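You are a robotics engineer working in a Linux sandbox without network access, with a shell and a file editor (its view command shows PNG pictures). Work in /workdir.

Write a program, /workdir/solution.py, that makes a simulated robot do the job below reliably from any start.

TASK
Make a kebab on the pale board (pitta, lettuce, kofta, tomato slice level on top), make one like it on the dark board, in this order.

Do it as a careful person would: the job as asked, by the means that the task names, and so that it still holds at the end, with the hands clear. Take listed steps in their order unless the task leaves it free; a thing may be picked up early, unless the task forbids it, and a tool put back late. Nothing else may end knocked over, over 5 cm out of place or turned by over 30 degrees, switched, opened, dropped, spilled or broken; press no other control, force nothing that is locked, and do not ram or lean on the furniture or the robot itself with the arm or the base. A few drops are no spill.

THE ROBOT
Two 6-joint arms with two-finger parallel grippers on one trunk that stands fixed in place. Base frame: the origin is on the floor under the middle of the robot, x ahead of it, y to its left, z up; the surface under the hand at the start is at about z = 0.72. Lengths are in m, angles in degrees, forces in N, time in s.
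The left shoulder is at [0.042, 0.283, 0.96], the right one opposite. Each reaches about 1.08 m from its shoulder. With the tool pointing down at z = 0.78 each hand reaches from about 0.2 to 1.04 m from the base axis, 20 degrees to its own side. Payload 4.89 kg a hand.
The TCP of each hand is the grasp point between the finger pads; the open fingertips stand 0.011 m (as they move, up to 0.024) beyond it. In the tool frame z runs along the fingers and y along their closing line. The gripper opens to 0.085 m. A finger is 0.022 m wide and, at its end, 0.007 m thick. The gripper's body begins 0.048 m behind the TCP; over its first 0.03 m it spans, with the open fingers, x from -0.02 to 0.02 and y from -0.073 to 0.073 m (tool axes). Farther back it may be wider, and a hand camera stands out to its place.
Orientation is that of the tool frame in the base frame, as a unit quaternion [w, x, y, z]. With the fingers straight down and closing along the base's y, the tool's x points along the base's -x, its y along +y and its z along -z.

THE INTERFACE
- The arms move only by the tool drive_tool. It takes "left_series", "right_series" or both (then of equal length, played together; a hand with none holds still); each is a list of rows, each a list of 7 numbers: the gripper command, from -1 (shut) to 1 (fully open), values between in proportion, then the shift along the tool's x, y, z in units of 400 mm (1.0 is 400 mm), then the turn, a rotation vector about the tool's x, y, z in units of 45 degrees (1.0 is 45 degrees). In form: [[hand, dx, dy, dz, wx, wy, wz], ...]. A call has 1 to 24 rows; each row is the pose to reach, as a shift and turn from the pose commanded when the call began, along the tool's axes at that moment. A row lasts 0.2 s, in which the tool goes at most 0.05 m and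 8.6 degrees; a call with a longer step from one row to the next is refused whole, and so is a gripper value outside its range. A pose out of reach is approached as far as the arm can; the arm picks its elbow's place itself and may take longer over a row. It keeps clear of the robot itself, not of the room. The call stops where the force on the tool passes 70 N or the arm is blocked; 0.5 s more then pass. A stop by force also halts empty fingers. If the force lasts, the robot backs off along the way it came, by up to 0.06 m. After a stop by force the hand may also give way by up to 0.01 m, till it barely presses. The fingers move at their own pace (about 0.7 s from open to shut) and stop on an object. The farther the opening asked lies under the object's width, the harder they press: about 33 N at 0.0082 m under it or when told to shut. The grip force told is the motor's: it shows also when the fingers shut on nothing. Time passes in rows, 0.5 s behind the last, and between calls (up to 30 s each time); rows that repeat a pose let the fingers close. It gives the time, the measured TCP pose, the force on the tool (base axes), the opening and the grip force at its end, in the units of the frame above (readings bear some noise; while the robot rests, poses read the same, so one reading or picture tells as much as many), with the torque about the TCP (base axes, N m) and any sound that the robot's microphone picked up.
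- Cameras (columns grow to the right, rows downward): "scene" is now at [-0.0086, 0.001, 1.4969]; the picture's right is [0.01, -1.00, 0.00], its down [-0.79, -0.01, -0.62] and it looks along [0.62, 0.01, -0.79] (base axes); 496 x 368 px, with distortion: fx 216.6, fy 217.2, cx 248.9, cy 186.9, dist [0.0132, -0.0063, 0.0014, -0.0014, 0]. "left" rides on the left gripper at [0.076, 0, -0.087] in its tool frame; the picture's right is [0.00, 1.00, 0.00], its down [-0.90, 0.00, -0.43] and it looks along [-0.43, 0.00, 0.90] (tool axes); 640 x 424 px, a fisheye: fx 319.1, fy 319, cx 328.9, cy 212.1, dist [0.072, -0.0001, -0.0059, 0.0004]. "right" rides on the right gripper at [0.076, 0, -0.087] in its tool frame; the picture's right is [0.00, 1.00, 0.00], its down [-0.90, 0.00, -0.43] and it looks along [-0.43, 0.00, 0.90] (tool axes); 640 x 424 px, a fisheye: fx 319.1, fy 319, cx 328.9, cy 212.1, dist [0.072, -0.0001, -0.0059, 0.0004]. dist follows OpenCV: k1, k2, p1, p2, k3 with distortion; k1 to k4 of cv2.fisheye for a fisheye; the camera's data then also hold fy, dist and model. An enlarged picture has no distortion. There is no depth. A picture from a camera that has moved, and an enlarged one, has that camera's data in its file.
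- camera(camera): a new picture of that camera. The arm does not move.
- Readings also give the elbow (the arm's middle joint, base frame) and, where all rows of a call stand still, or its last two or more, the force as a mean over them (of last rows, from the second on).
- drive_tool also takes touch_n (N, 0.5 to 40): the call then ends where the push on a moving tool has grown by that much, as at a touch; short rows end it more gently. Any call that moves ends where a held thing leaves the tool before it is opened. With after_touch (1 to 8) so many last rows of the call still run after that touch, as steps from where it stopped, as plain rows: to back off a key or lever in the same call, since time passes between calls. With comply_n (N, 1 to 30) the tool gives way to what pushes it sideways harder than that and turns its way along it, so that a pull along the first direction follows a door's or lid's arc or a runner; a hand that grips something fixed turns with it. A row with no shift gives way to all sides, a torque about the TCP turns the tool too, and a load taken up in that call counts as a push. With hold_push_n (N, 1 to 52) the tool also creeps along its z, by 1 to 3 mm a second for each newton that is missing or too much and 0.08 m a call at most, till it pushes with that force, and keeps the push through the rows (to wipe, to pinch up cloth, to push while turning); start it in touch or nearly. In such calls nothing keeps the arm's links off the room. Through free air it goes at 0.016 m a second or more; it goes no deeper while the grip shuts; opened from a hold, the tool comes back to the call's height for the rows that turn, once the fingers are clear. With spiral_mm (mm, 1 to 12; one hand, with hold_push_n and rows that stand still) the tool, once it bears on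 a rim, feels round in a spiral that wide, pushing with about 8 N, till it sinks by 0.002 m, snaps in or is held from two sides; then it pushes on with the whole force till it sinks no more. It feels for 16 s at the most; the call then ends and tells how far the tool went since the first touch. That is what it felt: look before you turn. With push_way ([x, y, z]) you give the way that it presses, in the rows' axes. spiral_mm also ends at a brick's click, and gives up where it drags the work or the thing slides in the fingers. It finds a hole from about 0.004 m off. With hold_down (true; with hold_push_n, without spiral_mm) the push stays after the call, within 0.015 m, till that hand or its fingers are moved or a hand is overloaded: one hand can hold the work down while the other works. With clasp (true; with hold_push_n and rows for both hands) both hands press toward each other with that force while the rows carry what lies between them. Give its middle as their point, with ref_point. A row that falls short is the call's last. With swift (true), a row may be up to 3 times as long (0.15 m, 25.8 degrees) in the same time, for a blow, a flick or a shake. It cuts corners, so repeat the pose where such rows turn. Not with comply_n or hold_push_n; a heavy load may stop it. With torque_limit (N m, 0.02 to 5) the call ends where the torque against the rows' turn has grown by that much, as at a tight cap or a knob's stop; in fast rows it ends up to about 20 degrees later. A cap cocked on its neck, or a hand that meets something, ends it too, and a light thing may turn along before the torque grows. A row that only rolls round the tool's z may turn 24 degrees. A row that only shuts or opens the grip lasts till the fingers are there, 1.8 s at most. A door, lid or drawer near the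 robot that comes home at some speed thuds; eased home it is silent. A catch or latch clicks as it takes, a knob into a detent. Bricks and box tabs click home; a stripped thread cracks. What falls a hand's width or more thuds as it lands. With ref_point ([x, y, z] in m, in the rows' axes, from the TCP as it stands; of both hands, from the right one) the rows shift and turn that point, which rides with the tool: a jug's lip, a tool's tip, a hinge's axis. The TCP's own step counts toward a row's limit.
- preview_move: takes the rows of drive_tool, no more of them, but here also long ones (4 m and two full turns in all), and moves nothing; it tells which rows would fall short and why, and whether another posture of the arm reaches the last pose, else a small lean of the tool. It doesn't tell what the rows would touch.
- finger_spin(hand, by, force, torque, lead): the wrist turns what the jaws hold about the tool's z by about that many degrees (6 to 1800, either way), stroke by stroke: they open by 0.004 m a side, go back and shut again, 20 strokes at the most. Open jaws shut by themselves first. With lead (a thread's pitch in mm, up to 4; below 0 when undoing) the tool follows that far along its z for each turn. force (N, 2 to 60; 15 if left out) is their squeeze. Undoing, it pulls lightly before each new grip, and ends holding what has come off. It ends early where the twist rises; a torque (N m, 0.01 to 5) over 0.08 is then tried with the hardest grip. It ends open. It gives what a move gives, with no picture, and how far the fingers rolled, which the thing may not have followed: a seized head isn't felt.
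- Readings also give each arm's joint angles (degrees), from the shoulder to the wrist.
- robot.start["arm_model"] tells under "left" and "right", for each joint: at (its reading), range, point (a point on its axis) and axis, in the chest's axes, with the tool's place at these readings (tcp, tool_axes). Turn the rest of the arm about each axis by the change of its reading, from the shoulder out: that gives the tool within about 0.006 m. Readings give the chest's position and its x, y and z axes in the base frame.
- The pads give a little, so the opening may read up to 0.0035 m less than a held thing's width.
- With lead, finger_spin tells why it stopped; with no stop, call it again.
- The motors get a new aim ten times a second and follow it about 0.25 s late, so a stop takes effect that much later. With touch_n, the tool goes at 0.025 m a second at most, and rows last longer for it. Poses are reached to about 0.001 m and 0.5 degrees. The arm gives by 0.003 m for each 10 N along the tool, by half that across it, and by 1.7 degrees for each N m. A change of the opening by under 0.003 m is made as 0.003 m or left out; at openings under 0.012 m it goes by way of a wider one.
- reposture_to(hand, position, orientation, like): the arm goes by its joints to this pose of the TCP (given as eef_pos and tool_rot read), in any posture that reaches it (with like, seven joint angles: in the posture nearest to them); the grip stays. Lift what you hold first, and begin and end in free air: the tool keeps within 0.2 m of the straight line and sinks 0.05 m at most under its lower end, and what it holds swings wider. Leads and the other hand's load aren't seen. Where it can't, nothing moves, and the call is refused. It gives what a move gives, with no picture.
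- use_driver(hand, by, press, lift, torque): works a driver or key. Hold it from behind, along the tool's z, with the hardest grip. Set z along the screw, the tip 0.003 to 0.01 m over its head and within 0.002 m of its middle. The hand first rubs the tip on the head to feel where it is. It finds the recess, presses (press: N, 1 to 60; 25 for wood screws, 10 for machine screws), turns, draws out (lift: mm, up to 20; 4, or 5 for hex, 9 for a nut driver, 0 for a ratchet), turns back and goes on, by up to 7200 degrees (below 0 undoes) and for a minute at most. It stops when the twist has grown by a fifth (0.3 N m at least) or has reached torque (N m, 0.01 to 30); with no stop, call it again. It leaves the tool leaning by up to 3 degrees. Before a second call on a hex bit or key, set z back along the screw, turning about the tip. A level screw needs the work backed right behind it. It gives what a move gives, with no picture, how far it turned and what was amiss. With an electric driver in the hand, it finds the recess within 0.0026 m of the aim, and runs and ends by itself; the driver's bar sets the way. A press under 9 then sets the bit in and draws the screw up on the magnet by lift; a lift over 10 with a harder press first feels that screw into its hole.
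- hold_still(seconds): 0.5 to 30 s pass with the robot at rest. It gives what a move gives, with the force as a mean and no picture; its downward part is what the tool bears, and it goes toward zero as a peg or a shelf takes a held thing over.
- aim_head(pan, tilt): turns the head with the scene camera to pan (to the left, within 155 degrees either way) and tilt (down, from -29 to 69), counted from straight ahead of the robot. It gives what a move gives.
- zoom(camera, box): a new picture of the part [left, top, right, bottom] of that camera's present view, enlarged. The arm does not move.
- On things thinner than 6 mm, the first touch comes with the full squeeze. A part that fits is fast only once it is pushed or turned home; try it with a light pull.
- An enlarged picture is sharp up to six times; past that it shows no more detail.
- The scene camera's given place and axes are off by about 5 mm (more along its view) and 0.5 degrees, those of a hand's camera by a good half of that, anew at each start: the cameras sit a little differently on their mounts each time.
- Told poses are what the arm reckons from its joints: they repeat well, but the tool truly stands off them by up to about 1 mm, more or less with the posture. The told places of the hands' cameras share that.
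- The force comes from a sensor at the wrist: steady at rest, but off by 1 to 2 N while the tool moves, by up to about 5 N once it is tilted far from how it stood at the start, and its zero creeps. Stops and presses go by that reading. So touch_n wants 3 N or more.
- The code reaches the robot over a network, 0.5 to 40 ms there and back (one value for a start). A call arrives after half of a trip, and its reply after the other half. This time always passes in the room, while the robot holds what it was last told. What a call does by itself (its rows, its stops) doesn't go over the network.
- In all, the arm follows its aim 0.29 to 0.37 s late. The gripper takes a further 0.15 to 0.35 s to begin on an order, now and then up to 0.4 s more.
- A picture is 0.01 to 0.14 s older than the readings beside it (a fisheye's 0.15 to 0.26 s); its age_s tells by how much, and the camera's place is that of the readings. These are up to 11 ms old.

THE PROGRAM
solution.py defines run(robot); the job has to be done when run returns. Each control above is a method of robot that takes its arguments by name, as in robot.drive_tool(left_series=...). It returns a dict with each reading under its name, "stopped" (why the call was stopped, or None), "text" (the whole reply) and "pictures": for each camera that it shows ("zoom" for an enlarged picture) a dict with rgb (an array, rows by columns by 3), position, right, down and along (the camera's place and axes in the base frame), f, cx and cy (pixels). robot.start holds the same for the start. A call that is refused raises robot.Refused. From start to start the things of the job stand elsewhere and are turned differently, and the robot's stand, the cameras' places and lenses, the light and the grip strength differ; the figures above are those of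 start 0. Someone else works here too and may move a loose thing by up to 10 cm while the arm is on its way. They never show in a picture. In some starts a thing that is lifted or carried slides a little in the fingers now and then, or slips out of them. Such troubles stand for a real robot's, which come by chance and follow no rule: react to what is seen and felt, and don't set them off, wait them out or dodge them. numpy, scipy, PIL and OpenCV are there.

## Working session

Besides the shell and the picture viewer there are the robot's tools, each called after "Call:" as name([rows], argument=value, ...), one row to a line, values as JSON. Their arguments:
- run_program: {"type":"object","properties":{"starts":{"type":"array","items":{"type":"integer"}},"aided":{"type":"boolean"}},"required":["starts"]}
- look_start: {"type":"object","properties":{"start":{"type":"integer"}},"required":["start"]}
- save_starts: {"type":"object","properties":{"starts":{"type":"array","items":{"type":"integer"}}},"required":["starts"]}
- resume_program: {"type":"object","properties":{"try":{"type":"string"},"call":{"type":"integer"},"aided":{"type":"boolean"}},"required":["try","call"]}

Start 0 reads:
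t: 0.0
left_eef_pos: [0.6443, 0.2092, 0.9874]
left_tool_rot: [0.0, 0.0, 1.0, 0.0]
left_force: [0.0, 0.0, 0.0]
left_moment: [0.0, 0.0, 0.0]
left_width: 0.0851
left_grip_force: 0.1
left_joint angles: [7.4, 18.9, 0.0, 90.9, 109.8, 90.0, 7.4]
left_elbow: [0.1959, 0.395, 1.3622]
right_eef_pos: [0.6114, -0.3766, 1.0272]
right_tool_rot: [0.0, 0.0, 1.0, -0.001]
right_force: [0.0, 0.0, 0.0]
right_moment: [0.0, 0.0, 0.0]
right_width: 0.0851
right_grip_force: 0.1
right_joint angles: [-9.5, 8.2, 0.0, 98.3, 106.6, 90.1, -9.5]
right_elbow: [0.121, -0.423, 1.3811]
chest position: [-0.0001, -0.0, 0.9599]
chest axes: [[1.0, 0.0, 0.0], [0.0, 1.0, 0.0], [0.0, 0.0, 1.0]]
head pan, tilt: [0.7, 51.9]
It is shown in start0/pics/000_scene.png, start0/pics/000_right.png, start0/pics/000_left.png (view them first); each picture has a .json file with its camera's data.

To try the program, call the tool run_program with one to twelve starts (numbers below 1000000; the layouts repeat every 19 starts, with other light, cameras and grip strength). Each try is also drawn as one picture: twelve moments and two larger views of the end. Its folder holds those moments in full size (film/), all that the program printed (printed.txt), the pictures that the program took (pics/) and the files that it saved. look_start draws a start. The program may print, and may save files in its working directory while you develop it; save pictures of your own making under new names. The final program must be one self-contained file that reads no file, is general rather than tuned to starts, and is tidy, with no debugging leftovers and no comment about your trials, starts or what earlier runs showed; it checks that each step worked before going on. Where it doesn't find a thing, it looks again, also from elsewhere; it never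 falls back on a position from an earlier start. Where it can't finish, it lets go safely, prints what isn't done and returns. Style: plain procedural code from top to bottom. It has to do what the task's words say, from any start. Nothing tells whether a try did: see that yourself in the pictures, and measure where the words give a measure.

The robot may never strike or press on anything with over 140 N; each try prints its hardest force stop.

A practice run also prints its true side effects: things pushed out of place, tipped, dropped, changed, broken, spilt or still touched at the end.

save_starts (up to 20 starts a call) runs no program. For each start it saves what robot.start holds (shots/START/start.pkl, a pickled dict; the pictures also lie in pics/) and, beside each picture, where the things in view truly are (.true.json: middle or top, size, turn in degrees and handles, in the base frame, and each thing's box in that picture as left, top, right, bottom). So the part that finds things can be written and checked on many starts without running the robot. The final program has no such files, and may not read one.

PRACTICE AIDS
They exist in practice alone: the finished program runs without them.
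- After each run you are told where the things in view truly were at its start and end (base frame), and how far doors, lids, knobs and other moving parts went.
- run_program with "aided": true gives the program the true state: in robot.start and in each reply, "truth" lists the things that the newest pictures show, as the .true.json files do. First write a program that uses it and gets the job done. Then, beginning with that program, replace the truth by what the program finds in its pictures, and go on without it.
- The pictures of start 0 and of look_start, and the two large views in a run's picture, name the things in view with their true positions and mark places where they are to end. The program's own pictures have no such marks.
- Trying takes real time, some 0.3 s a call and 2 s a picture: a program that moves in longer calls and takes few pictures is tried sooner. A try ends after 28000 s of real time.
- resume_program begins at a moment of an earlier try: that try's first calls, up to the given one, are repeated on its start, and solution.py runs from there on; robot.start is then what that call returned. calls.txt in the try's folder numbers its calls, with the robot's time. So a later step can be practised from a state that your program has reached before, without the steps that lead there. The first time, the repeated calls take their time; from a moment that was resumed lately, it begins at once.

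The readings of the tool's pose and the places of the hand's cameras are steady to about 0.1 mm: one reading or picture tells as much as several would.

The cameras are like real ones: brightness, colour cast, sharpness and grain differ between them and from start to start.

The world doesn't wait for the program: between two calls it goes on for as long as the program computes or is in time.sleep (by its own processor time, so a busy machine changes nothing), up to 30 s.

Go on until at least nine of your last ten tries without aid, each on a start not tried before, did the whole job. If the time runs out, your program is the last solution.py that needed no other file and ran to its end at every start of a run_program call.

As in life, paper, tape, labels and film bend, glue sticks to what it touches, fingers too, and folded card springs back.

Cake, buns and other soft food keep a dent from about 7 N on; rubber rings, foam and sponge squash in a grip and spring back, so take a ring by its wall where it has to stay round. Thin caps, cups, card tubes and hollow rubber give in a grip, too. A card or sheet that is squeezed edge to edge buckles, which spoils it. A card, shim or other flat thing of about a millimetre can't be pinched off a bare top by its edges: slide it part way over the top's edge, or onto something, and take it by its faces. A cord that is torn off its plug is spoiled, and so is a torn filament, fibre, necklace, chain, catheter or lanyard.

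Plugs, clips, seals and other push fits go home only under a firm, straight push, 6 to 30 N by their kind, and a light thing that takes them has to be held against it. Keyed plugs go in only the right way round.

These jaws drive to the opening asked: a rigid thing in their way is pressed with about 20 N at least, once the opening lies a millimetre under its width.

```bash
cd /workdir; ls -laR . | head -50; cat start0/pics/*.json; nproc; free -g; python3 -c "import cv2, numpy, scipy; print(cv2.__version__, numpy.__version__, scipy.__version__)"
```

```text
.:
total 16
drwxr-xr-x  4 agent agent 4096 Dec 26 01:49 .
drwxr-xr-x 22 root  root  4096 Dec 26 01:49 ..
drwxr-xr-x  2 agent agent 4096 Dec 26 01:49 pics
drwxr-xr-x  3 agent agent 4096 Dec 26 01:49 start0

./pics:
total 8
drwxr-xr-x 2 agent agent 4096 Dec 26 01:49 .
drwxr-xr-x 4 agent agent 4096 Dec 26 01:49 ..

./start0:
total 12
drwxr-xr-x 3 agent agent 4096 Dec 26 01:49 .
drwxr-xr-x 4 agent agent 4096 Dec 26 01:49 ..
drwxr-xr-x 2 agent agent 4096 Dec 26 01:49 pics

./start0/pics:
total 1096
drwxr-xr-x 2 agent agent   4096 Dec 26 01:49 .
drwxr-xr-x 3 agent agent   4096 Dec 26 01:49 ..
-rw-r--r-- 1 agent agent    270 Jan  1  1970 000_left.json
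-rw-r--r-- 1 agent agent 388590 Jan  1  1970 000_left.png
-rw-r--r-- 1 agent agent    272 Jan  1  1970 000_right.json
-rw-r--r-- 1 agent agent 412869 Jan  1  1970 000_right.png
-rw-r--r-- 1 agent agent    277 Jan  1  1970 000_scene.json
-rw-r--r-- 1 agent agent 295628 Jan  1  1970 000_scene.png
{"position": [0.5682, 0.2094, 1.0738], "right": [0.0014, 1.0, -0.0001], "down": [0.903, -0.0012, 0.4297], "along": [0.4297, -0.0006, -0.903], "f": 319.1, "cx": 328.9, "cy": 212.1, "fy": 319.0, "dist": [0.072, -0.0001, -0.0059, 0.0004], "model": "fisheye", "age_s": 0.16}{"position": [0.535, -0.3759, 1.1132], "right": [0.0006, 1.0, -0.0025], "down": [0.9029, 0.0005, 0.4299], "along": [0.4299, -0.0025, -0.9029], "f": 319.1, "cx": 328.9, "cy": 212.1, "fy": 319.0, "dist": [0.072, -0.0001, -0.0059, 0.0004], "model": "fisheye", "age_s": 0.171}{"position": [-0.0086, 0.001, 1.4969], "right": [0.0121, -0.9999, 0.0], "down": [-0.7864, -0.0095, -0.6176], "along": [0.6176, 0.0075, -0.7865], "f": 216.6, "cx": 248.9, "cy": 186.9, "fy": 217.2, "dist": [0.0132, -0.0063, 0.0014, -0.0014, 0], "model": "radial", "age_s": 0.043}2
               total        used        free      shared  buff/cache   available
Mem:               3           0           3           0           0           3
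Swap:              0           0           0
4.12.0 2.3.5 1.16.1
```

View /workdir/start0/pics/000_scene.png

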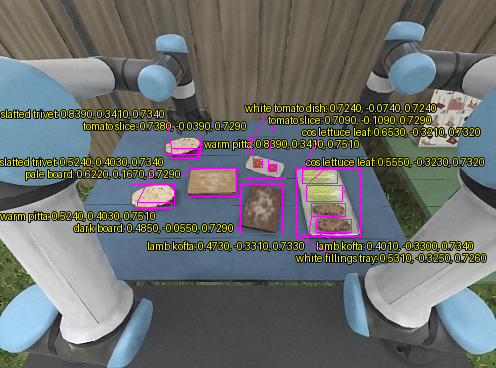

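View /workdir/start0/pics/000_left.png

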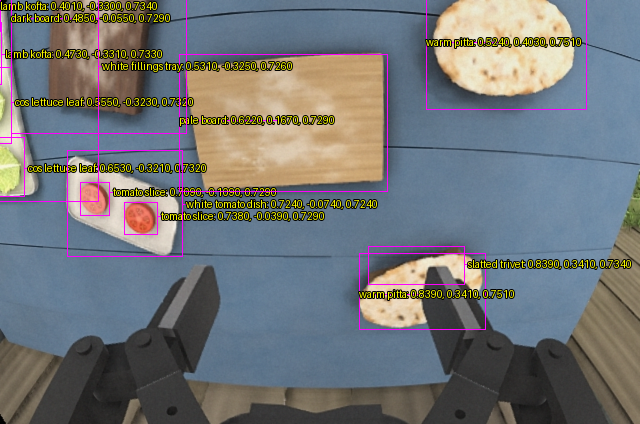

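View /workdir/start0/pics/000_right.png

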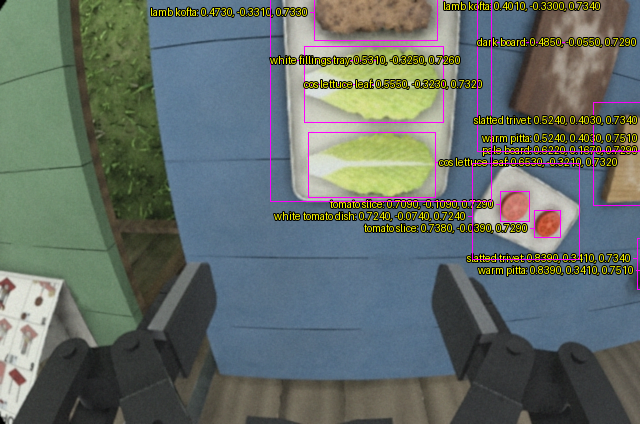

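Call:
save_starts(starts=[0,1,2,3,4,5,6,7,8,9,10,11,12,13,14,15,16,17,18])

```text
shots/0: start.pkl, pics/000_scene.true.json, pics/000_right.true.json, pics/000_left.true.json
shots/1: start.pkl, pics/000_scene.true.json, pics/000_right.true.json, pics/000_left.true.json
shots/2: start.pkl, pics/000_scene.true.json, pics/000_right.true.json, pics/000_left.true.json
shots/3: start.pkl, pics/000_scene.true.json, pics/000_right.true.json, pics/000_left.true.json
shots/4: start.pkl, pics/000_scene.true.json, pics/000_right.true.json, pics/000_left.true.json
shots/5: start.pkl, pics/000_scene.true.json, pics/000_right.true.json, pics/000_left.true.json
shots/6: start.pkl, pics/000_scene.true.json, pics/000_right.true.json, pics/000_left.true.json
shots/7: start.pkl, pics/000_scene.true.json, pics/000_right.true.json, pics/000_left.true.json
shots/8: start.pkl, pics/000_scene.true.json, pics/000_right.true.json, pics/000_left.true.json
shots/9: start.pkl, pics/000_scene.true.json, pics/000_right.true.json, pics/000_left.true.json
shots/10: start.pkl, pics/000_scene.true.json, pics/000_right.true.json, pics/000_left.true.json
shots/11: start.pkl, pics/000_scene.true.json, pics/000_right.true.json, pics/000_left.true.json
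shots/12: start.pkl, pics/000_scene.true.json, pics/000_right.true.json, pics/000_left.true.json
shots/13: start.pkl, pics/000_scene.true.json, pics/000_right.true.json, pics/000_left.true.json
shots/14: start.pkl, pics/000_scene.true.json, pics/000_right.true.json, pics/000_left.true.json
shots/15: start.pkl, pics/000_scene.true.json, pics/000_right.true.json, pics/000_left.true.json
shots/16: start.pkl, pics/000_scene.true.json, pics/000_right.true.json, pics/000_left.true.json
shots/17: start.pkl, pics/000_scene.true.json, pics/000_right.true.json, pics/000_left.true.json
shots/18: start.pkl, pics/000_scene.true.json, pics/000_right.true.json, pics/000_left.true.json
```

```bash
cd /workdir; ls shots/0/pics; cat shots/0/pics/000_scene.true.json; echo; python3 -c "
import pickle
s=pickle.load(open('shots/0/start.pkl','rb'))
for k,v in s.items():
    if k=='pictures':
        for c,p in v.items(): print(c,{a:(b if a!='rgb' else b.shape) for a,b in p.items()})
    else: print(repr(k),v)
"; pip list 2>/dev/null
```

```text
000_left.json
000_left.png
000_left.true.json
000_right.json
000_right.png
000_right.true.json
000_scene.json
000_scene.png
000_scene.true.json
{"time_s": 0.0, "things": [{"name": "warm pitta", "centre": [0.524, 0.403, 0.751], "corners": [[0.537, 0.487, 0.75], [0.48, 0.467, 0.751], [0.505, 0.323, 0.75], [0.57, 0.34, 0.751]], "top_z": 0.755, "box": [131, 184, 174, 207]}, {"name": "warm pitta", "centre": [0.839, 0.341, 0.751], "corners": [[0.852, 0.418, 0.751], [0.781, 0.393, 0.751], [0.826, 0.264, 0.751], [0.886, 0.269, 0.751]], "top_z": 0.755, "box": [165, 137, 200, 154]}, {"name": "cos lettuce leaf", "centre": [0.555, -0.323, 0.732], "size": [0.157, 0.082, 0.016], "yaw": -89.0, "tilt": 0, "foot_top_z": [0.724, 0.74], "box": [306, 185, 342, 201]}, {"name":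 "cos lettuce leaf", "centre": [0.653, -0.321, 0.732], "size": [0.157, 0.084, 0.015], "yaw": -89.0, "tilt": 2, "foot_top_z": [0.722, 0.741], "box": [302, 169, 337, 183]}, {"name": "lamb kofta", "centre": [0.401, -0.33, 0.734], "corners": [[0.416, -0.272, 0.734], [0.38, -0.279, 0.729], [0.384, -0.39, 0.729], [0.423, -0.377, 0.729]], "top_z": 0.744, "box": [316, 219, 351, 232]}, {"name": "lamb kofta", "centre": [0.473, -0.331, 0.733], "corners": [[0.478, -0.264, 0.729], [0.458, -0.272, 0.733], [0.457, -0.387, 0.729], [0.493, -0.385, 0.73]], "top_z": 0.743, "box": [311, 203, 345, 216]}, {"name": "tomato slice", "centre": [0.738, -0.039, 0.729], "corners": [[0.736, -0.016, 0.729], [0.716, -0.041, 0.729], [0.74, -0.061, 0.729], [0.76, -0.036, 0.729]], "top_z": 0.733, "box": [253, 159, 262, 167]}, {"name": "tomato slice", "centre": [0.709, -0.109, 0.729], "corners": [[0.725, -0.093, 0.729], [0.693, -0.093, 0.729], [0.694, -0.125, 0.729], [0.725, -0.125, 0.729]], "top_z": 0.733, "box": [268, 164, 276, 171]}, {"name": "pale board", "centre": [0.622, 0.167, 0.729], "size": [0.21, 0.14, 0.018], "yaw": -87.0, "tilt": 0, "foot_top_z": [0.72, 0.738], "box": [187, 168, 236, 196]}, {"name": "dark board", "centre": [0.485, -0.055, 0.729], "size": [0.21, 0.14, 0.018], "yaw": 168.0, "tilt": 0, "foot_top_z": [0.72, 0.738], "box": [240, 184, 282, 233]}, {"name": "white fillings tray", "centre": [0.531, -0.325, 0.726], "size": [0.2, 0.34, 0.012], "yaw": -89.0, "tilt": 0, "foot_top_z": [0.72, 0.732], "box": [296, 168, 360, 236]}, {"name": "slatted trivet", "centre": [0.524, 0.403, 0.734], "size": [0.13, 0.08, 0.028], "yaw": -83.0, "tilt": 0, "foot_top_z": [0.72, 0.748], "box": [137, 202, 171, 208]}, {"name": "slatted trivet", "centre": [0.839, 0.341, 0.734], "size": [0.13, 0.08, 0.028], "yaw":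 -71.0, "tilt": 0, "foot_top_z": [0.72, 0.748], "box": [171, 148, 198, 158]}, {"name": "white tomato dish", "centre": [0.724, -0.074, 0.724], "size": [0.18, 0.1, 0.008], "yaw": -112.0, "tilt": 0, "foot_top_z": [0.72, 0.728], "box": [245, 155, 285, 178]}]}
'stopped' None
'text' t: 0.0
left_eef_pos: [0.6443, 0.2092, 0.9874]
left_tool_rot: [0.0, 0.0, 1.0, 0.0]
left_force: [0.0, 0.0, 0.0]
left_moment: [0.0, 0.0, 0.0]
left_width: 0.0851
left_grip_force: 0.1
left_joint angles: [7.4, 18.9, 0.0, 90.9, 109.8, 90.0, 7.4]
left_elbow: [0.1959, 0.395, 1.3622]
right_eef_pos: [0.6114, -0.3766, 1.0272]
right_tool_rot: [0.0, 0.0, 1.0, -0.001]
right_force: [0.0, 0.0, 0.0]
right_moment: [0.0, 0.0, 0.0]
right_width: 0.0851
right_grip_force: 0.1
right_joint angles: [-9.5, 8.2, 0.0, 98.3, 106.6, 90.1, -9.5]
right_elbow: [0.121, -0.423, 1.3811]
chest position: [-0.0001, -0.0, 0.9599]
chest axes: [[1.0, 0.0, 0.0], [0.0, 1.0, 0.0], [0.0, 0.0, 1.0]]
head pan, tilt: [0.7, 51.9]
't' 0.0
'left_eef_pos' [0.6443, 0.2092, 0.9874]
'left_tool_rot' [0.0, 0.0, 1.0, 0.0]
'left_force' [0.0, 0.0, 0.0]
'left_moment' [0.0, 0.0, 0.0]
'left_width' 0.0851
'left_grip_force' 0.1
'left_joint angles' [7.4, 18.9, 0.0, 90.9, 109.8, 90.0, 7.4]
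'left_elbow' [0.1959, 0.395, 1.3622]
'right_eef_pos' [0.6114, -0.3766, 1.0272]
'right_tool_rot' [0.0, 0.0, 1.0, -0.001]
'right_force' [0.0, 0.0, 0.0]
'right_moment' [0.0, 0.0, 0.0]
'right_width' 0.0851
'right_grip_force' 0.1
'right_joint angles' [-9.5, 8.2, 0.0, 98.3, 106.6, 90.1, -9.5]
'right_elbow' [0.121, -0.423, 1.3811]
'chest position' [-0.0001, -0.0, 0.9599]
'chest axes' [[1.0, 0.0, 0.0], [0.0, 1.0, 0.0], [0.0, 0.0, 1.0]]
'head pan, tilt' [0.7, 51.9]
scene {'position': array([-8.6000e-03,  1.0000e-03,  1.4969e+00]), 'right': array([ 0.0121, -0.9999,  0.    ]), 'down': array([-0.7864, -0.0095, -0.6176]), 'along': array([ 0.6176,  0.0075, -0.7865]), 'f': 216.6, 'cx': 248.9, 'cy': 186.9, 'fy': 217.2, 'dist': array([ 0.0132, -0.0063,  0.0014, -0.0014,  0.    ]), 'model': 'radial', 'age_s': 0.043, 'rgb': (368, 496, 3)}
right {'position': array([ 0.535 , -0.3759,  1.1132]), 'right': array([ 6.0e-04,  1.0e+00, -2.5e-03]), 'down': array([9.029e-01, 5.000e-04, 4.299e-01]), 'along': array([ 0.4299, -0.0025, -0.9029]), 'f': 319.1, 'cx': 328.9, 'cy': 212.1, 'fy': 319.0, 'dist': array([ 0.072 , -0.0001, -0.0059,  0.0004]), 'model': 'fisheye', 'age_s': 0.171, 'rgb': (424, 640, 3)}
left {'position': array([0.5682, 0.2094, 1.0738]), 'right': array([ 1.4e-03,  1.0e+00, -1.0e-04]), 'down': array([ 0.903 , -0.0012,  0.4297]), 'along': array([ 4.297e-01, -6.000e-04, -9.030e-01]), 'f': 319.1, 'cx': 328.9, 'cy': 212.1, 'fy': 319.0, 'dist': array([ 0.072 , -0.0001, -0.0059,  0.0004]), 'model': 'fisheye', 'age_s': 0.16, 'rgb': (424, 640, 3)}
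'arm_model' {'left': {'at': [7.37, 18.9, 0.0, 90.87, 109.76, 90.0, 7.38], 'range': [[-170.0, 170.0], [-95.0, 112.0], [0.0, 0.0], [2.0, 164.0], [-66.0, 273.0], [-170.0, 170.0], [-175.0, 175.0]], 'point': [[0.06, 0.42, 0.0], [0.0423, 0.2831, 0.0], [0.0423, 0.2831, 0.0], [0.1957, 0.3954, 0.4021], [0.5615, 0.348, 0.2694], [0.5452, 0.2221, 0.2694], [0.6443, 0.2093, 0.1694]], 'axis': [[0.0, 0.0, -1.0], [0.1283, 0.9917, 0.0], [0.0, 0.0, 0.0], [0.1283, 0.9917, 0.0], [-0.1283, -0.9917, 0.0], [0.9917, -0.1283, -0.0002], [0.0002, 0.0001, 1.0]], 'slides': [False, False, False, False, False, False, False], 'tcp': [0.6443, 0.2092, 0.0274], 'tool_axes': [[-1.0, -0.0001, 0.0002], [-0.0001, 1.0, -0.0001], [-0.0002, -0.0001, -1.0]]}, 'right': {'at': [-9.45, 8.24, 0.0, 98.29, 106.57, 90.14, -9.49], 'range': [[-170.0, 170.0], [-95.0, 112.0], [0.0, 0.0], [2.0, 164.0], [-66.0, 273.0], [-170.0, 170.0], [-175.0, 175.0]], 'point': [[0.06, -0.42, 0.0], [0.0827, -0.2839, 0.0], [0.0827, -0.2839, 0.0], [0.1212, -0.4231, 0.4206], [0.4919, -0.4848, 0.3091], [0.5128, -0.3595, 0.3091], [0.6115, -0.3762, 0.2092]], 'axis': [[0.0, 0.0, 1.0], [0.1642, 0.9864, 0.0], [0.0, 0.0, 0.0], [0.1642, 0.9864, 0.0], [-0.1642, -0.9864, 0.0], [-0.9864, 0.1642, -0.0008], [0.0004, -0.0025, -1.0]], 'slides': [False, False, False, False, False, False, False], 'tcp': [0.6115, -0.3766, 0.0671], 'tool_axes': [[-1.0, -0.0007, -0.0004], [-0.0007, 1.0, -0.0025], [0.0004, -0.0025, -1.0]]}}
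```

```bash
cd /workdir; cat > /tmp/m.py <<'E'
import pickle, json, numpy as np, cv2
ims=[]
for i in range(19):
    s=pickle.load(open(f'shots/{i}/start.pkl','rb'))
    im=s['pictures']['scene']['rgb'][:,:,::-1].copy()
    print(i, im.shape, s['pictures']['left']['rgb'].shape, s['left_eef_pos'], s['right_eef_pos'], s['left_tool_rot'], s['right_tool_rot'], s['head pan, tilt'], s['chest position'], s['pictures']['scene']['f'], s['pictures']['left']['f'])
    cv2.putText(im,str(i),(5,25),0,1,(0,255,255),2)
    ims.append(cv2.resize(im,(496,368)))
ims.append(ims[0]*0)
cv2.imwrite('/tmp/a.png',np.vstack([np.hstack(ims[r*3:r*3+3]) for r in range(3)]))
cv2.imwrite('/tmp/b.png',np.vstack([np.hstack(ims[9+r*4:9+r*4+4]+[ims[0]*0]*(4-len(ims[9+r*4:9+r*4+4]))) for r in range(3)]))
for i in range(19):
    print('---',i)
    for t in json.load(open(f'shots/{i}/pics/000_scene.true.json'))['things']:
        print('  ',t['name'],t['centre'],t.get('size',''),t.get('yaw',''),t.get('top_z',t.get('foot_top_z')))
E
python3 /tmp/m.py
```

```text
0 (368, 496, 3) (424, 640, 3) [0.6443, 0.2092, 0.9874] [0.6114, -0.3766, 1.0272] [0.0, 0.0, 1.0, 0.0] [0.0, 0.0, 1.0, -0.001] [0.7, 51.9] [-0.0001, -0.0, 0.9599] 216.6 319.1
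1 (368, 496, 3) (424, 640, 3) [0.5952, 0.2623, 1.015] [0.654, -0.2107, 1.013] [-0.001, 0.001, 1.0, 0.0] [0.0, 0.0, 1.0, 0.0] [3.4, 53.7] [0.0001, 0.0001, 0.9601] 208.5 319.1
2 (368, 496, 3) (424, 640, 3) [0.5692, 0.2789, 1.0155] [0.5303, -0.1812, 0.9757] [0.0, 0.0, 1.0, 0.0] [0.0, 0.0, 1.0, -0.001] [9.6, 50.8] [-0.0001, 0.0001, 0.96] 240.9 319.1
3 (368, 496, 3) (424, 640, 3) [0.5603, -0.0039, 1.0024] [0.4229, -0.4399, 1.0277] [0.0, 0.0, 1.0, 0.0] [0.0, 0.001, 1.0, 0.0] [-12.8, 51.9] [-0.0001, 0.0001, 0.9599] 260.8 319.1
4 (368, 496, 3) (424, 640, 3) [0.6067, 0.2737, 0.9845] [0.6704, -0.1918, 1.0303] [0.0, 0.0, 1.0, 0.0] [0.001, -0.002, 1.0, 0.0] [9.2, 51.4] [0.0001, -0.0003, 0.96] 241.8 319.1
5 (368, 496, 3) (424, 640, 3) [0.6227, 0.2759, 0.9991] [0.6912, -0.3322, 1.0279] [0.0, 0.0, 1.0, 0.0] [0.0, 0.0, 1.0, 0.0] [1.4, 48.0] [-0.0001, 0.0001, 0.9601] 191.0 319.1
6 (368, 496, 3) (424, 640, 3) [0.5696, 0.1667, 1.0535] [0.5571, -0.301, 0.9702] [0.0, 0.0, 1.0, 0.0] [0.0, 0.0, 1.0, 0.0] [4.9, 50.4] [0.0, -0.0001, 0.96] 239.4 319.1
7 (368, 496, 3) (424, 640, 3) [0.5185, 0.301, 1.0635] [0.594, -0.1986, 1.065] [0.0, 0.0, 1.0, 0.0] [0.0, 0.0, 1.0, 0.0] [10.5, 51.8] [0.0001, 0.0001, 0.9598] 243.9 319.1
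8 (368, 496, 3) (424, 640, 3) [0.5471, 0.1217, 1.0485] [0.628, -0.3352, 1.034] [0.0, 0.0, 1.0, 0.0] [0.0, 0.001, 1.0, 0.001] [-1.8, 53.0] [0.0, -0.0001, 0.96] 244.9 319.1
9 (368, 496, 3) (424, 640, 3) [0.6639, 0.0942, 0.9786] [0.5465, -0.5597, 1.0136] [0.001, 0.0, 1.0, 0.0] [0.0, 0.0, 1.0, 0.0] [-10.4, 56.1] [0.0, -0.0, 0.96] 253.8 319.1
10 (368, 496, 3) (424, 640, 3) [0.6943, 0.3012, 0.9662] [0.5272, -0.1908, 1.0235] [0.0, 0.0, 1.0, 0.0] [0.0, 0.0, 1.0, 0.0] [1.9, 49.3] [0.0, -0.0, 0.9601] 243.5 319.1
11 (368, 496, 3) (424, 640, 3) [0.5874, 0.1872, 1.0149] [0.5202, -0.2086, 1.0676] [0.0, 0.0, 1.0, 0.002] [0.001, 0.0, 1.0, 0.001] [3.3, 56.1] [0.0003, -0.0002, 0.9599] 204.6 319.1
12 (368, 496, 3) (424, 640, 3) [0.5958, 0.1157, 1.0406] [0.4892, -0.3374, 0.9813] [0.0, 0.0, 1.0, 0.0] [0.0, 0.0, 1.0, 0.0] [-6.7, 50.2] [-0.0, -0.0001, 0.96] 226.8 319.1
13 (368, 496, 3) (424, 640, 3) [0.5235, 0.2, 1.0052] [0.643, -0.3709, 1.0674] [-0.001, 0.001, 1.0, 0.0] [0.001, 0.0, 1.0, -0.001] [5.3, 52.8] [0.0001, -0.0, 0.9598] 216.7 319.1
14 (368, 496, 3) (424, 640, 3) [0.5915, 0.287, 0.9869] [0.6392, -0.2797, 1.0311] [0.0, 0.0, 1.0, 0.0] [0.0, 0.0, 1.0, 0.0] [1.5, 50.7] [-0.0, 0.0, 0.9601] 214.6 319.1
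15 (368, 496, 3) (424, 640, 3) [0.6876, 0.2253, 1.0146] [0.546, -0.4001, 1.0398] [0.0, 0.001, 1.0, 0.0] [0.0, 0.0, 1.0, 0.0] [-3.0, 49.5] [0.0001, -0.0, 0.96] 243.5 319.1
16 (368, 496, 3) (424, 640, 3) [0.5521, 0.283, 0.9987] [0.6915, -0.2708, 1.0355] [-0.001, -0.001, 1.0, 0.0] [0.0, 0.0, 1.0, 0.0] [4.3, 48.8] [-0.0001, 0.0, 0.96] 220.5 319.1
17 (368, 496, 3) (424, 640, 3) [0.5849, 0.1629, 1.0216] [0.5914, -0.4396, 1.0031] [0.0, 0.0, 1.0, 0.0] [0.0, 0.0, 1.0, 0.0] [-3.9, 49.3] [-0.0002, -0.0002, 0.9599] 197.3 319.1
18 (368, 496, 3) (424, 640, 3) [0.6409, 0.0874, 0.9719] [0.6169, -0.3994, 0.9984] [0.0, 0.0, 1.0, 0.0] [0.0, 0.0, 1.0, 0.0] [-6.7, 52.5] [-0.0001, -0.0, 0.96] 255.3 319.1
--- 0
   warm pitta [0.524, 0.403, 0.751]   0.755
   warm pitta [0.839, 0.341, 0.751]   0.755
   cos lettuce leaf [0.555, -0.323, 0.732] [0.157, 0.082, 0.016] -89.0 [0.724, 0.74]
   cos lettuce leaf [0.653, -0.321, 0.732] [0.157, 0.084, 0.015] -89.0 [0.722, 0.741]
   lamb kofta [0.401, -0.33, 0.734]   0.744
   lamb kofta [0.473, -0.331, 0.733]   0.743
   tomato slice [0.738, -0.039, 0.729]   0.733
   tomato slice [0.709, -0.109, 0.729]   0.733
   pale board [0.622, 0.167, 0.729] [0.21, 0.14, 0.018] -87.0 [0.72, 0.738]
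   dark board [0.485, -0.055, 0.729] [0.21, 0.14, 0.018] 168.0 [0.72, 0.738]
   white fillings tray [0.531, -0.325, 0.726] [0.2, 0.34, 0.012] -89.0 [0.72, 0.732]
   slatted trivet [0.524, 0.403, 0.734] [0.13, 0.08, 0.028] -83.0 [0.72, 0.748]
   slatted trivet [0.839, 0.341, 0.734] [0.13, 0.08, 0.028] -71.0 [0.72, 0.748]
   white tomato dish [0.724, -0.074, 0.724] [0.18, 0.1, 0.008] -112.0 [0.72, 0.728]
--- 1
   warm pitta [0.484, 0.404, 0.751]   0.755
   warm pitta [0.777, 0.371, 0.751]   0.755
   cos lettuce leaf [0.535, -0.346, 0.732] [0.157, 0.082, 0.016] -105.0 [0.724, 0.74]
   cos lettuce leaf [0.631, -0.371, 0.732] [0.157, 0.084, 0.015] -105.0 [0.722, 0.741]
   lamb kofta [0.386, -0.31, 0.734]   0.744
   lamb kofta [0.455, -0.33, 0.733]   0.743
   tomato slice [0.723, 0.197, 0.729]   0.733
   tomato slice [0.736, 0.122, 0.729]   0.733
   pale board [0.435, 0.21, 0.729] [0.21, 0.14, 0.018] -25.0 [0.72, 0.738]
   dark board [0.461, -0.011, 0.729] [0.21, 0.14, 0.018] 178.0 [0.72, 0.738]
   slatted trivet [0.484, 0.403, 0.734] [0.13, 0.08, 0.028] -55.0 [0.72, 0.748]
   white tomato dish [0.729, 0.159, 0.724] [0.18, 0.1, 0.008] -80.0 [0.72, 0.728]
   white fillings tray [0.513, -0.341, 0.726] [0.2, 0.34, 0.012] -105.0 [0.72, 0.732]
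   slatted trivet [0.777, 0.372, 0.734] [0.13, 0.08, 0.028] -80.0 [0.72, 0.748]
--- 2
   warm pitta [0.536, 0.471, 0.751]   0.755
   warm pitta [0.807, 0.341, 0.751]   0.755
   cos lettuce leaf [0.621, -0.28, 0.732] [0.157, 0.082, 0.016] -89.0 [0.724, 0.74]
   cos lettuce leaf [0.72, -0.278, 0.732] [0.157, 0.084, 0.015] -89.0 [0.722, 0.741]
   lamb kofta [0.468, -0.286, 0.734]   0.744
   lamb kofta [0.539, -0.287, 0.733]   0.743
   tomato slice [0.878, 0.063, 0.729]   0.733
   tomato slice [0.841, -0.003, 0.729]   0.733
   pale board [0.487, 0.238, 0.729] [0.21, 0.14, 0.018] 93.0 [0.72, 0.738]
   dark board [0.678, -0.035, 0.729] [0.21, 0.14, 0.018] -88.0 [0.72, 0.738]
   white fillings tray [0.598, -0.282, 0.726] [0.2, 0.34, 0.012] -89.0 [0.72, 0.732]
   slatted trivet [0.536, 0.47, 0.734] [0.13, 0.08, 0.028] -70.0 [0.72, 0.748]
   slatted trivet [0.808, 0.341, 0.734] [0.13, 0.08, 0.028] -123.0 [0.72, 0.748]
--- 3
   warm pitta [0.55, 0.214, 0.745]   0.758
   warm pitta [0.746, 0.192, 0.751]   0.755
   cos lettuce leaf [0.63, -0.489, 0.732] [0.157, 0.082, 0.016] -78.0 [0.724, 0.74]
   cos lettuce leaf [0.727, -0.468, 0.732] [0.157, 0.084, 0.015] -78.0 [0.722, 0.741]
   lamb kofta [0.481, -0.524, 0.734]   0.744
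   lamb kofta [0.551, -0.511, 0.733]   0.743
   tomato slice [0.771, -0.183, 0.729]   0.733
   tomato slice [0.746, -0.255, 0.729]   0.733
   pale board [0.498, 0.034, 0.729] [0.21, 0.14, 0.018] -98.0 [0.72, 0.738]
   dark board [0.536, -0.249, 0.729] [0.21, 0.14, 0.018] 5.0 [0.72, 0.738]
   white fillings tray [0.608, -0.495, 0.726] [0.2, 0.34, 0.012] -78.0 [0.72, 0.732]
   slatted trivet [0.585, 0.25, 0.734] [0.13, 0.08, 0.028] -90.0 [0.72, 0.748]
   slatted trivet [0.746, 0.193, 0.734] [0.13, 0.08, 0.028] -120.0 [0.72, 0.748]
   white tomato dish [0.759, -0.219, 0.724] [0.18, 0.1, 0.008] -109.0 [0.72, 0.728]
--- 4
   warm pitta [0.583, 0.417, 0.751]   0.755
   warm pitta [0.894, 0.389, 0.751]   0.755
   cos lettuce leaf [0.871, -0.24, 0.732] [0.157, 0.082, 0.016] -106.0 [0.724, 0.74]
   cos lettuce leaf [0.965, -0.268, 0.732] [0.157, 0.084, 0.015] -106.0 [0.722, 0.741]
   lamb kofta [0.722, -0.201, 0.734]   0.744
   lamb kofta [0.79, -0.223, 0.733]   0.743
   tomato slice [0.863, 0.1, 0.729]   0.733
   tomato slice [0.863, 0.024, 0.729]   0.733
   pale board [0.616, 0.194, 0.729] [0.21, 0.14, 0.018] 171.0 [0.72, 0.738]
   dark board [0.478, -0.022, 0.729] [0.21, 0.14, 0.018] 8.0 [0.72, 0.738]
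   slatted trivet [0.582, 0.416, 0.734] [0.13, 0.08, 0.028] -121.0 [0.72, 0.748]
   white fillings tray [0.848, -0.236, 0.726] [0.2, 0.34, 0.012] -106.0 [0.72, 0.732]
   slatted trivet [0.894, 0.389, 0.734] [0.13, 0.08, 0.028] -123.0 [0.72, 0.748]
   white tomato dish [0.863, 0.062, 0.724] [0.18, 0.1, 0.008] -90.0 [0.72, 0.728]
--- 5
   warm pitta [0.676, 0.364, 0.751]   0.755
   warm pitta [0.861, 0.327, 0.751]   0.755
   cos lettuce leaf [0.702, -0.382, 0.732] [0.157, 0.082, 0.016] -89.0 [0.724, 0.74]
   cos lettuce leaf [0.801, -0.381, 0.732] [0.157, 0.084, 0.015] -89.0 [0.722, 0.741]
   lamb kofta [0.549, -0.386, 0.734]   0.744
   lamb kofta [0.62, -0.388, 0.733]   0.743
   tomato slice [0.913, 0.127, 0.729]   0.733
   tomato slice [0.872, 0.062, 0.729]   0.733
   pale board [0.635, 0.163, 0.729] [0.21, 0.14, 0.018] 2.0 [0.72, 0.738]
   dark board [0.605, -0.088, 0.729] [0.21, 0.14, 0.018] -40.0 [0.72, 0.738]
   slatted trivet [0.676, 0.364, 0.734] [0.13, 0.08, 0.028] -97.0 [0.72, 0.748]
   white fillings tray [0.679, -0.384, 0.726] [0.2, 0.34, 0.012] -89.0 [0.72, 0.732]
   slatted trivet [0.861, 0.327, 0.734] [0.13, 0.08, 0.028] -66.0 [0.72, 0.748]
   white tomato dish [0.893, 0.094, 0.724] [0.18, 0.1, 0.008] -122.0 [0.72, 0.728]
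--- 6
   warm pitta [0.507, 0.411, 0.751]   0.755
   warm pitta [0.786, 0.324, 0.751]   0.755
   cos lettuce leaf [0.648, -0.342, 0.732] [0.157, 0.082, 0.016] -102.0 [0.724, 0.74]
   cos lettuce leaf [0.745, -0.363, 0.732] [0.157, 0.084, 0.015] -102.0 [0.722, 0.741]
   lamb kofta [0.498, -0.312, 0.734]   0.744
   lamb kofta [0.567, -0.33, 0.733]   0.743
   tomato slice [0.776, 0.097, 0.729]   0.733
   tomato slice [0.768, 0.022, 0.729]   0.733
   pale board [0.548, 0.179, 0.729] [0.21, 0.14, 0.018] -107.0 [0.72, 0.738]
   dark board [0.589, -0.074, 0.729] [0.21, 0.14, 0.018] -97.0 [0.72, 0.738]
   white fillings tray [0.625, -0.339, 0.726] [0.2, 0.34, 0.012] -102.0 [0.72, 0.732]
   white tomato dish [0.772, 0.059, 0.724] [0.18, 0.1, 0.008] -96.0 [0.72, 0.728]
   slatted trivet [0.507, 0.41, 0.734] [0.13, 0.08, 0.028] -91.0 [0.72, 0.748]
   slatted trivet [0.786, 0.324, 0.734] [0.13, 0.08, 0.028] -66.0 [0.72, 0.748]
--- 7
   warm pitta [0.573, 0.475, 0.751]   0.755
   warm pitta [0.762, 0.42, 0.751]   0.755
   cos lettuce leaf [0.714, -0.296, 0.732] [0.157, 0.082, 0.016] -92.0 [0.724, 0.74]
   cos lettuce leaf [0.813, -0.299, 0.732] [0.157, 0.084, 0.015] -92.0 [0.722, 0.741]
   lamb kofta [0.56, -0.294, 0.734]   0.744
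   lamb kofta [0.632, -0.299, 0.733]   0.743
   tomato slice [0.779, 0.096, 0.729]   0.733
   tomato slice [0.792, 0.021, 0.729]   0.733
   pale board [0.475, 0.214, 0.729] [0.21, 0.14, 0.018] -125.0 [0.72, 0.738]
   dark board [0.517, -0.028, 0.729] [0.21, 0.14, 0.018] 169.0 [0.72, 0.738]
   white fillings tray [0.691, -0.297, 0.726] [0.2, 0.34, 0.012] -92.0 [0.72, 0.732]
   slatted trivet [0.573, 0.474, 0.734] [0.13, 0.08, 0.028] -90.0 [0.72, 0.748]
   slatted trivet [0.762, 0.421, 0.734] [0.13, 0.08, 0.028] -61.0 [0.72, 0.748]
--- 8
   warm pitta [0.474, 0.328, 0.751]   0.755
   warm pitta [0.748, 0.235, 0.751]   0.755
   cos lettuce leaf [0.556, -0.409, 0.732] [0.157, 0.082, 0.016] -85.0 [0.724, 0.74]
   cos lettuce leaf [0.654, -0.4, 0.732] [0.157, 0.084, 0.015] -85.0 [0.722, 0.741]
   lamb kofta [0.403, -0.424, 0.734]   0.744
   lamb kofta [0.475, -0.421, 0.733]   0.743
   tomato slice [0.767, 0.066, 0.729]   0.733
   tomato slice [0.732, -0.001, 0.729]   0.733
   pale board [0.568, 0.085, 0.729] [0.21, 0.14, 0.018] -95.0 [0.72, 0.738]
   dark board [0.452, -0.161, 0.729] [0.21, 0.14, 0.018] 98.0 [0.72, 0.738]
   white fillings tray [0.533, -0.412, 0.726] [0.2, 0.34, 0.012] -85.0 [0.72, 0.732]
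   slatted trivet [0.473, 0.327, 0.734] [0.13, 0.08, 0.028] -114.0 [0.72, 0.748]
   slatted trivet [0.748, 0.236, 0.734] [0.13, 0.08, 0.028] -73.0 [0.72, 0.748]
   white tomato dish [0.749, 0.033, 0.724] [0.18, 0.1, 0.008] -117.0 [0.72, 0.728]
--- 9
   warm pitta [0.446, 0.241, 0.751]   0.755
   warm pitta [0.7, 0.195, 0.751]   0.755
   cos lettuce leaf [0.558, -0.493, 0.732] [0.157, 0.082, 0.016] -73.0 [0.724, 0.74]
   cos lettuce leaf [0.653, -0.464, 0.732] [0.157, 0.084, 0.015] -73.0 [0.722, 0.741]
   lamb kofta [0.412, -0.541, 0.734]   0.744
   lamb kofta [0.481, -0.522, 0.733]   0.743
   tomato slice [0.75, -0.041, 0.729]   0.733
   tomato slice [0.744, -0.116, 0.729]   0.733
   pale board [0.387, -0.019, 0.729] [0.21, 0.14, 0.018] 98.0 [0.72, 0.738]
   dark board [0.566, -0.202, 0.729] [0.21, 0.14, 0.018] -86.0 [0.72, 0.738]
   slatted trivet [0.7, 0.196, 0.734] [0.13, 0.08, 0.028] -74.0 [0.72, 0.748]
   white fillings tray [0.537, -0.501, 0.726] [0.2, 0.34, 0.012] -73.0 [0.72, 0.732]
   white tomato dish [0.747, -0.078, 0.724] [0.18, 0.1, 0.008] -94.0 [0.72, 0.728]
   slatted trivet [0.446, 0.24, 0.734] [0.13, 0.08, 0.028] -85.0 [0.72, 0.748]
--- 10
   warm pitta [0.615, 0.415, 0.751]   0.755
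   warm pitta [0.794, 0.447, 0.751]   0.755
   cos lettuce leaf [0.768, -0.316, 0.732] [0.157, 0.082, 0.016] -87.0 [0.724, 0.74]
   cos lettuce leaf [0.867, -0.311, 0.732] [0.157, 0.084, 0.015] -87.0 [0.722, 0.741]
   lamb kofta [0.615, -0.327, 0.734]   0.744
   lamb kofta [0.686, -0.326, 0.733]   0.743
   tomato slice [0.837, -0.002, 0.729]   0.733
   tomato slice [0.873, -0.069, 0.729]   0.733
   pale board [0.596, 0.194, 0.729] [0.21, 0.14, 0.018] 122.0 [0.72, 0.738]
   dark board [0.592, -0.071, 0.729] [0.21, 0.14, 0.018] 163.0 [0.72, 0.738]
   slatted trivet [0.614, 0.415, 0.734] [0.13, 0.08, 0.028] -116.0 [0.72, 0.748]
   slatted trivet [0.794, 0.447, 0.734] [0.13, 0.08, 0.028] -78.0 [0.72, 0.748]
   white fillings tray [0.745, -0.319, 0.726] [0.2, 0.34, 0.012] -87.0 [0.72, 0.732]
   white tomato dish [0.855, -0.036, 0.724] [0.18, 0.1, 0.008] -61.0 [0.72, 0.728]
--- 11
   warm pitta [0.551, 0.322, 0.751]   0.755
   warm pitta [0.789, 0.342, 0.751]   0.755
   cos lettuce leaf [0.555, -0.316, 0.732] [0.157, 0.082, 0.016] -93.0 [0.724, 0.74]
   cos lettuce leaf [0.653, -0.322, 0.732] [0.157, 0.084, 0.015] -93.0 [0.722, 0.741]
   lamb kofta [0.401, -0.311, 0.734]   0.744
   lamb kofta [0.473, -0.318, 0.733]   0.743
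   tomato slice [0.721, 0.11, 0.729]   0.733
   tomato slice [0.696, 0.038, 0.729]   0.733
   pale board [0.322, 0.132, 0.729] [0.21, 0.14, 0.018] -6.0 [0.72, 0.738]
   dark board [0.387, -0.064, 0.729] [0.21, 0.14, 0.018] 6.0 [0.72, 0.738]
   slatted trivet [0.551, 0.322, 0.734] [0.13, 0.08, 0.028] -91.0 [0.72, 0.748]
   white tomato dish [0.708, 0.074, 0.724] [0.18, 0.1, 0.008] -109.0 [0.72, 0.728]
   white fillings tray [0.532, -0.317, 0.726] [0.2, 0.34, 0.012] -93.0 [0.72, 0.732]
   slatted trivet [0.789, 0.343, 0.734] [0.13, 0.08, 0.028] -71.0 [0.72, 0.748]
--- 12
   warm pitta [0.572, 0.267, 0.751]   0.755
   warm pitta [0.826, 0.259, 0.751]   0.755
   cos lettuce leaf [0.708, -0.441, 0.732] [0.157, 0.082, 0.016] -110.0 [0.724, 0.74]
   cos lettuce leaf [0.801, -0.475, 0.732] [0.157, 0.084, 0.015] -110.0 [0.722, 0.741]
   lamb kofta [0.563, -0.39, 0.734]   0.744
   lamb kofta [0.629, -0.418, 0.733]   0.743
   tomato slice [0.846, -0.039, 0.729]   0.733
   tomato slice [0.831, -0.113, 0.729]   0.733
   pale board [0.572, 0.072, 0.729] [0.21, 0.14, 0.018] -174.0 [0.72, 0.738]
   dark board [0.558, -0.138, 0.729] [0.21, 0.14, 0.018] -83.0 [0.72, 0.738]
   white fillings tray [0.686, -0.434, 0.726] [0.2, 0.34, 0.012] -110.0 [0.72, 0.732]
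   slatted trivet [0.571, 0.266, 0.734] [0.13, 0.08, 0.028] -110.0 [0.72, 0.748]
   slatted trivet [0.826, 0.26, 0.734] [0.13, 0.08, 0.028] -58.0 [0.72, 0.748]
   white tomato dish [0.839, -0.076, 0.724] [0.18, 0.1, 0.008] -102.0 [0.72, 0.728]
--- 13
   warm pitta [0.46, 0.426, 0.751]   0.755
   warm pitta [0.752, 0.332, 0.751]   0.755
   cos lettuce leaf [0.565, -0.298, 0.732] [0.157, 0.082, 0.016] -89.0 [0.724, 0.74]
   cos lettuce leaf [0.663, -0.296, 0.732] [0.157, 0.084, 0.015] -89.0 [0.722, 0.741]
   lamb kofta [0.411, -0.303, 0.734]   0.744
   lamb kofta [0.482, -0.304, 0.733]   0.743
   tomato slice [0.739, 0.0, 0.729]   0.733
   tomato slice [0.766, -0.071, 0.729]   0.733
   pale board [0.535, 0.196, 0.729] [0.21, 0.14, 0.018] -134.0 [0.72, 0.738]
   dark board [0.568, -0.061, 0.729] [0.21, 0.14, 0.018] -92.0 [0.72, 0.738]
   slatted trivet [0.459, 0.425, 0.734] [0.13, 0.08, 0.028] -60.0 [0.72, 0.748]
   white fillings tray [0.541, -0.3, 0.726] [0.2, 0.34, 0.012] -89.0 [0.72, 0.732]
   slatted trivet [0.752, 0.332, 0.734] [0.13, 0.08, 0.028] -121.0 [0.72, 0.748]
   white tomato dish [0.753, -0.035, 0.724] [0.18, 0.1, 0.008] -70.0 [0.72, 0.728]
--- 14
   warm pitta [0.64, 0.43, 0.751]   0.755
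   warm pitta [0.827, 0.376, 0.751]   0.755
   cos lettuce leaf [0.717, -0.347, 0.732] [0.157, 0.082, 0.016] -105.0 [0.724, 0.74]
   cos lettuce leaf [0.812, -0.373, 0.732] [0.157, 0.084, 0.015] -105.0 [0.722, 0.741]
   lamb kofta [0.568, -0.311, 0.734]   0.744
   lamb kofta [0.636, -0.332, 0.733]   0.743
   tomato slice [0.792, 0.169, 0.729]   0.733
   tomato slice [0.811, 0.096, 0.729]   0.733
   pale board [0.584, 0.162, 0.729] [0.21, 0.14, 0.018] 75.0 [0.72, 0.738]
   dark board [0.525, -0.071, 0.729] [0.21, 0.14, 0.018] 11.0 [0.72, 0.738]
   slatted trivet [0.64, 0.429, 0.734] [0.13, 0.08, 0.028] -92.0 [0.72, 0.748]
   white fillings tray [0.694, -0.343, 0.726] [0.2, 0.34, 0.012] -105.0 [0.72, 0.732]
   slatted trivet [0.827, 0.377, 0.734] [0.13, 0.08, 0.028] -93.0 [0.72, 0.748]
   white tomato dish [0.801, 0.133, 0.724] [0.18, 0.1, 0.008] -76.0 [0.72, 0.728]
--- 15
   warm pitta [0.62, 0.332, 0.751]   0.755
   warm pitta [0.793, 0.301, 0.751]   0.755
   cos lettuce leaf [0.666, -0.4, 0.732] [0.157, 0.082, 0.016] -87.0 [0.724, 0.74]
   cos lettuce leaf [0.764, -0.395, 0.732] [0.157, 0.084, 0.015] -87.0 [0.722, 0.741]
   lamb kofta [0.513, -0.412, 0.734]   0.744
   lamb kofta [0.584, -0.411, 0.733]   0.743
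   tomato slice [0.831, -0.101, 0.729]   0.733
   tomato slice [0.864, -0.169, 0.729]   0.733
   pale board [0.56, 0.09, 0.729] [0.21, 0.14, 0.018] 16.0 [0.72, 0.738]
   dark board [0.625, -0.13, 0.729] [0.21, 0.14, 0.018] -92.0 [0.72, 0.738]
   slatted trivet [0.62, 0.331, 0.734] [0.13, 0.08, 0.028] -80.0 [0.72, 0.748]
   slatted trivet [0.794, 0.302, 0.734] [0.13, 0.08, 0.028] -105.0 [0.72, 0.748]
   white fillings tray [0.643, -0.403, 0.726] [0.2, 0.34, 0.012] -87.0 [0.72, 0.732]
--- 16
   warm pitta [0.59, 0.415, 0.751]   0.755
   warm pitta [0.798, 0.289, 0.751]   0.755
   cos lettuce leaf [0.652, -0.303, 0.732] [0.157, 0.082, 0.016] -86.0 [0.724, 0.74]
   cos lettuce leaf [0.75, -0.296, 0.732] [0.157, 0.084, 0.015] -86.0 [0.722, 0.741]
   lamb kofta [0.499, -0.317, 0.734]   0.744
   lamb kofta [0.571, -0.315, 0.733]   0.743
   tomato slice [0.813, 0.083, 0.729]   0.733
   tomato slice [0.794, 0.01, 0.729]   0.733
   pale board [0.587, 0.173, 0.729] [0.21, 0.14, 0.018] 92.0 [0.72, 0.738]
   dark board [0.55, -0.064, 0.729] [0.21, 0.14, 0.018] -86.0 [0.72, 0.738]
   slatted trivet [0.59, 0.414, 0.734] [0.13, 0.08, 0.028] -67.0 [0.72, 0.748]
   white fillings tray [0.629, -0.306, 0.726] [0.2, 0.34, 0.012] -86.0 [0.72, 0.732]
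   slatted trivet [0.798, 0.29, 0.734] [0.13, 0.08, 0.028] -70.0 [0.72, 0.748]
   white tomato dish [0.803, 0.047, 0.724] [0.18, 0.1, 0.008] -104.0 [0.72, 0.728]
--- 17
   warm pitta [0.568, 0.327, 0.751]   0.755
   warm pitta [0.81, 0.268, 0.751]   0.755
   cos lettuce leaf [0.717, -0.449, 0.732] [0.157, 0.082, 0.016] -97.0 [0.724, 0.74]
   cos lettuce leaf [0.815, -0.461, 0.732] [0.157, 0.084, 0.015] -97.0 [0.722, 0.741]
   lamb kofta [0.564, -0.433, 0.734]   0.744
   lamb kofta [0.635, -0.444, 0.733]   0.743
   tomato slice [0.831, -0.029, 0.729]   0.733
   tomato slice [0.875, -0.092, 0.729]   0.733
   pale board [0.599, 0.062, 0.729] [0.21, 0.14, 0.018] 8.0 [0.72, 0.738]
   dark board [0.559, -0.156, 0.729] [0.21, 0.14, 0.018] 84.0 [0.72, 0.738]
   white fillings tray [0.694, -0.447, 0.726] [0.2, 0.34, 0.012] -97.0 [0.72, 0.732]
   slatted trivet [0.568, 0.326, 0.734] [0.13, 0.08, 0.028] -103.0 [0.72, 0.748]
   slatted trivet [0.81, 0.268, 0.734] [0.13, 0.08, 0.028] -124.0 [0.72, 0.748]
--- 18
   warm pitta [0.475, 0.263, 0.751]   0.755
   warm pitta [0.791, 0.201, 0.751]   0.755
   cos lettuce leaf [0.576, -0.473, 0.732] [0.157, 0.082, 0.016] -87.0 [0.724, 0.74]
   cos lettuce leaf [0.674, -0.468, 0.732] [0.157, 0.084, 0.015] -87.0 [0.722, 0.741]
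   lamb kofta [0.422, -0.483, 0.734]   0.744
   lamb kofta [0.494, -0.482, 0.733]   0.743
   tomato slice [0.749, 0.018, 0.729]   0.733
   tomato slice [0.751, -0.058, 0.729]   0.733
   pale board [0.534, 0.03, 0.729] [0.21, 0.14, 0.018] -37.0 [0.72, 0.738]
   dark board [0.496, -0.221, 0.729] [0.21, 0.14, 0.018] 29.0 [0.72, 0.738]
   white tomato dish [0.75, -0.02, 0.724] [0.18, 0.1, 0.008] -89.0 [0.72, 0.728]
   white fillings tray [0.553, -0.475, 0.726] [0.2, 0.34, 0.012] -87.0 [0.72, 0.732]
   slatted trivet [0.791, 0.201, 0.734] [0.13, 0.08, 0.028] -93.0 [0.72, 0.748]
   slatted trivet [0.475, 0.263, 0.734] [0.13, 0.08, 0.028] -97.0 [0.72, 0.748]
```

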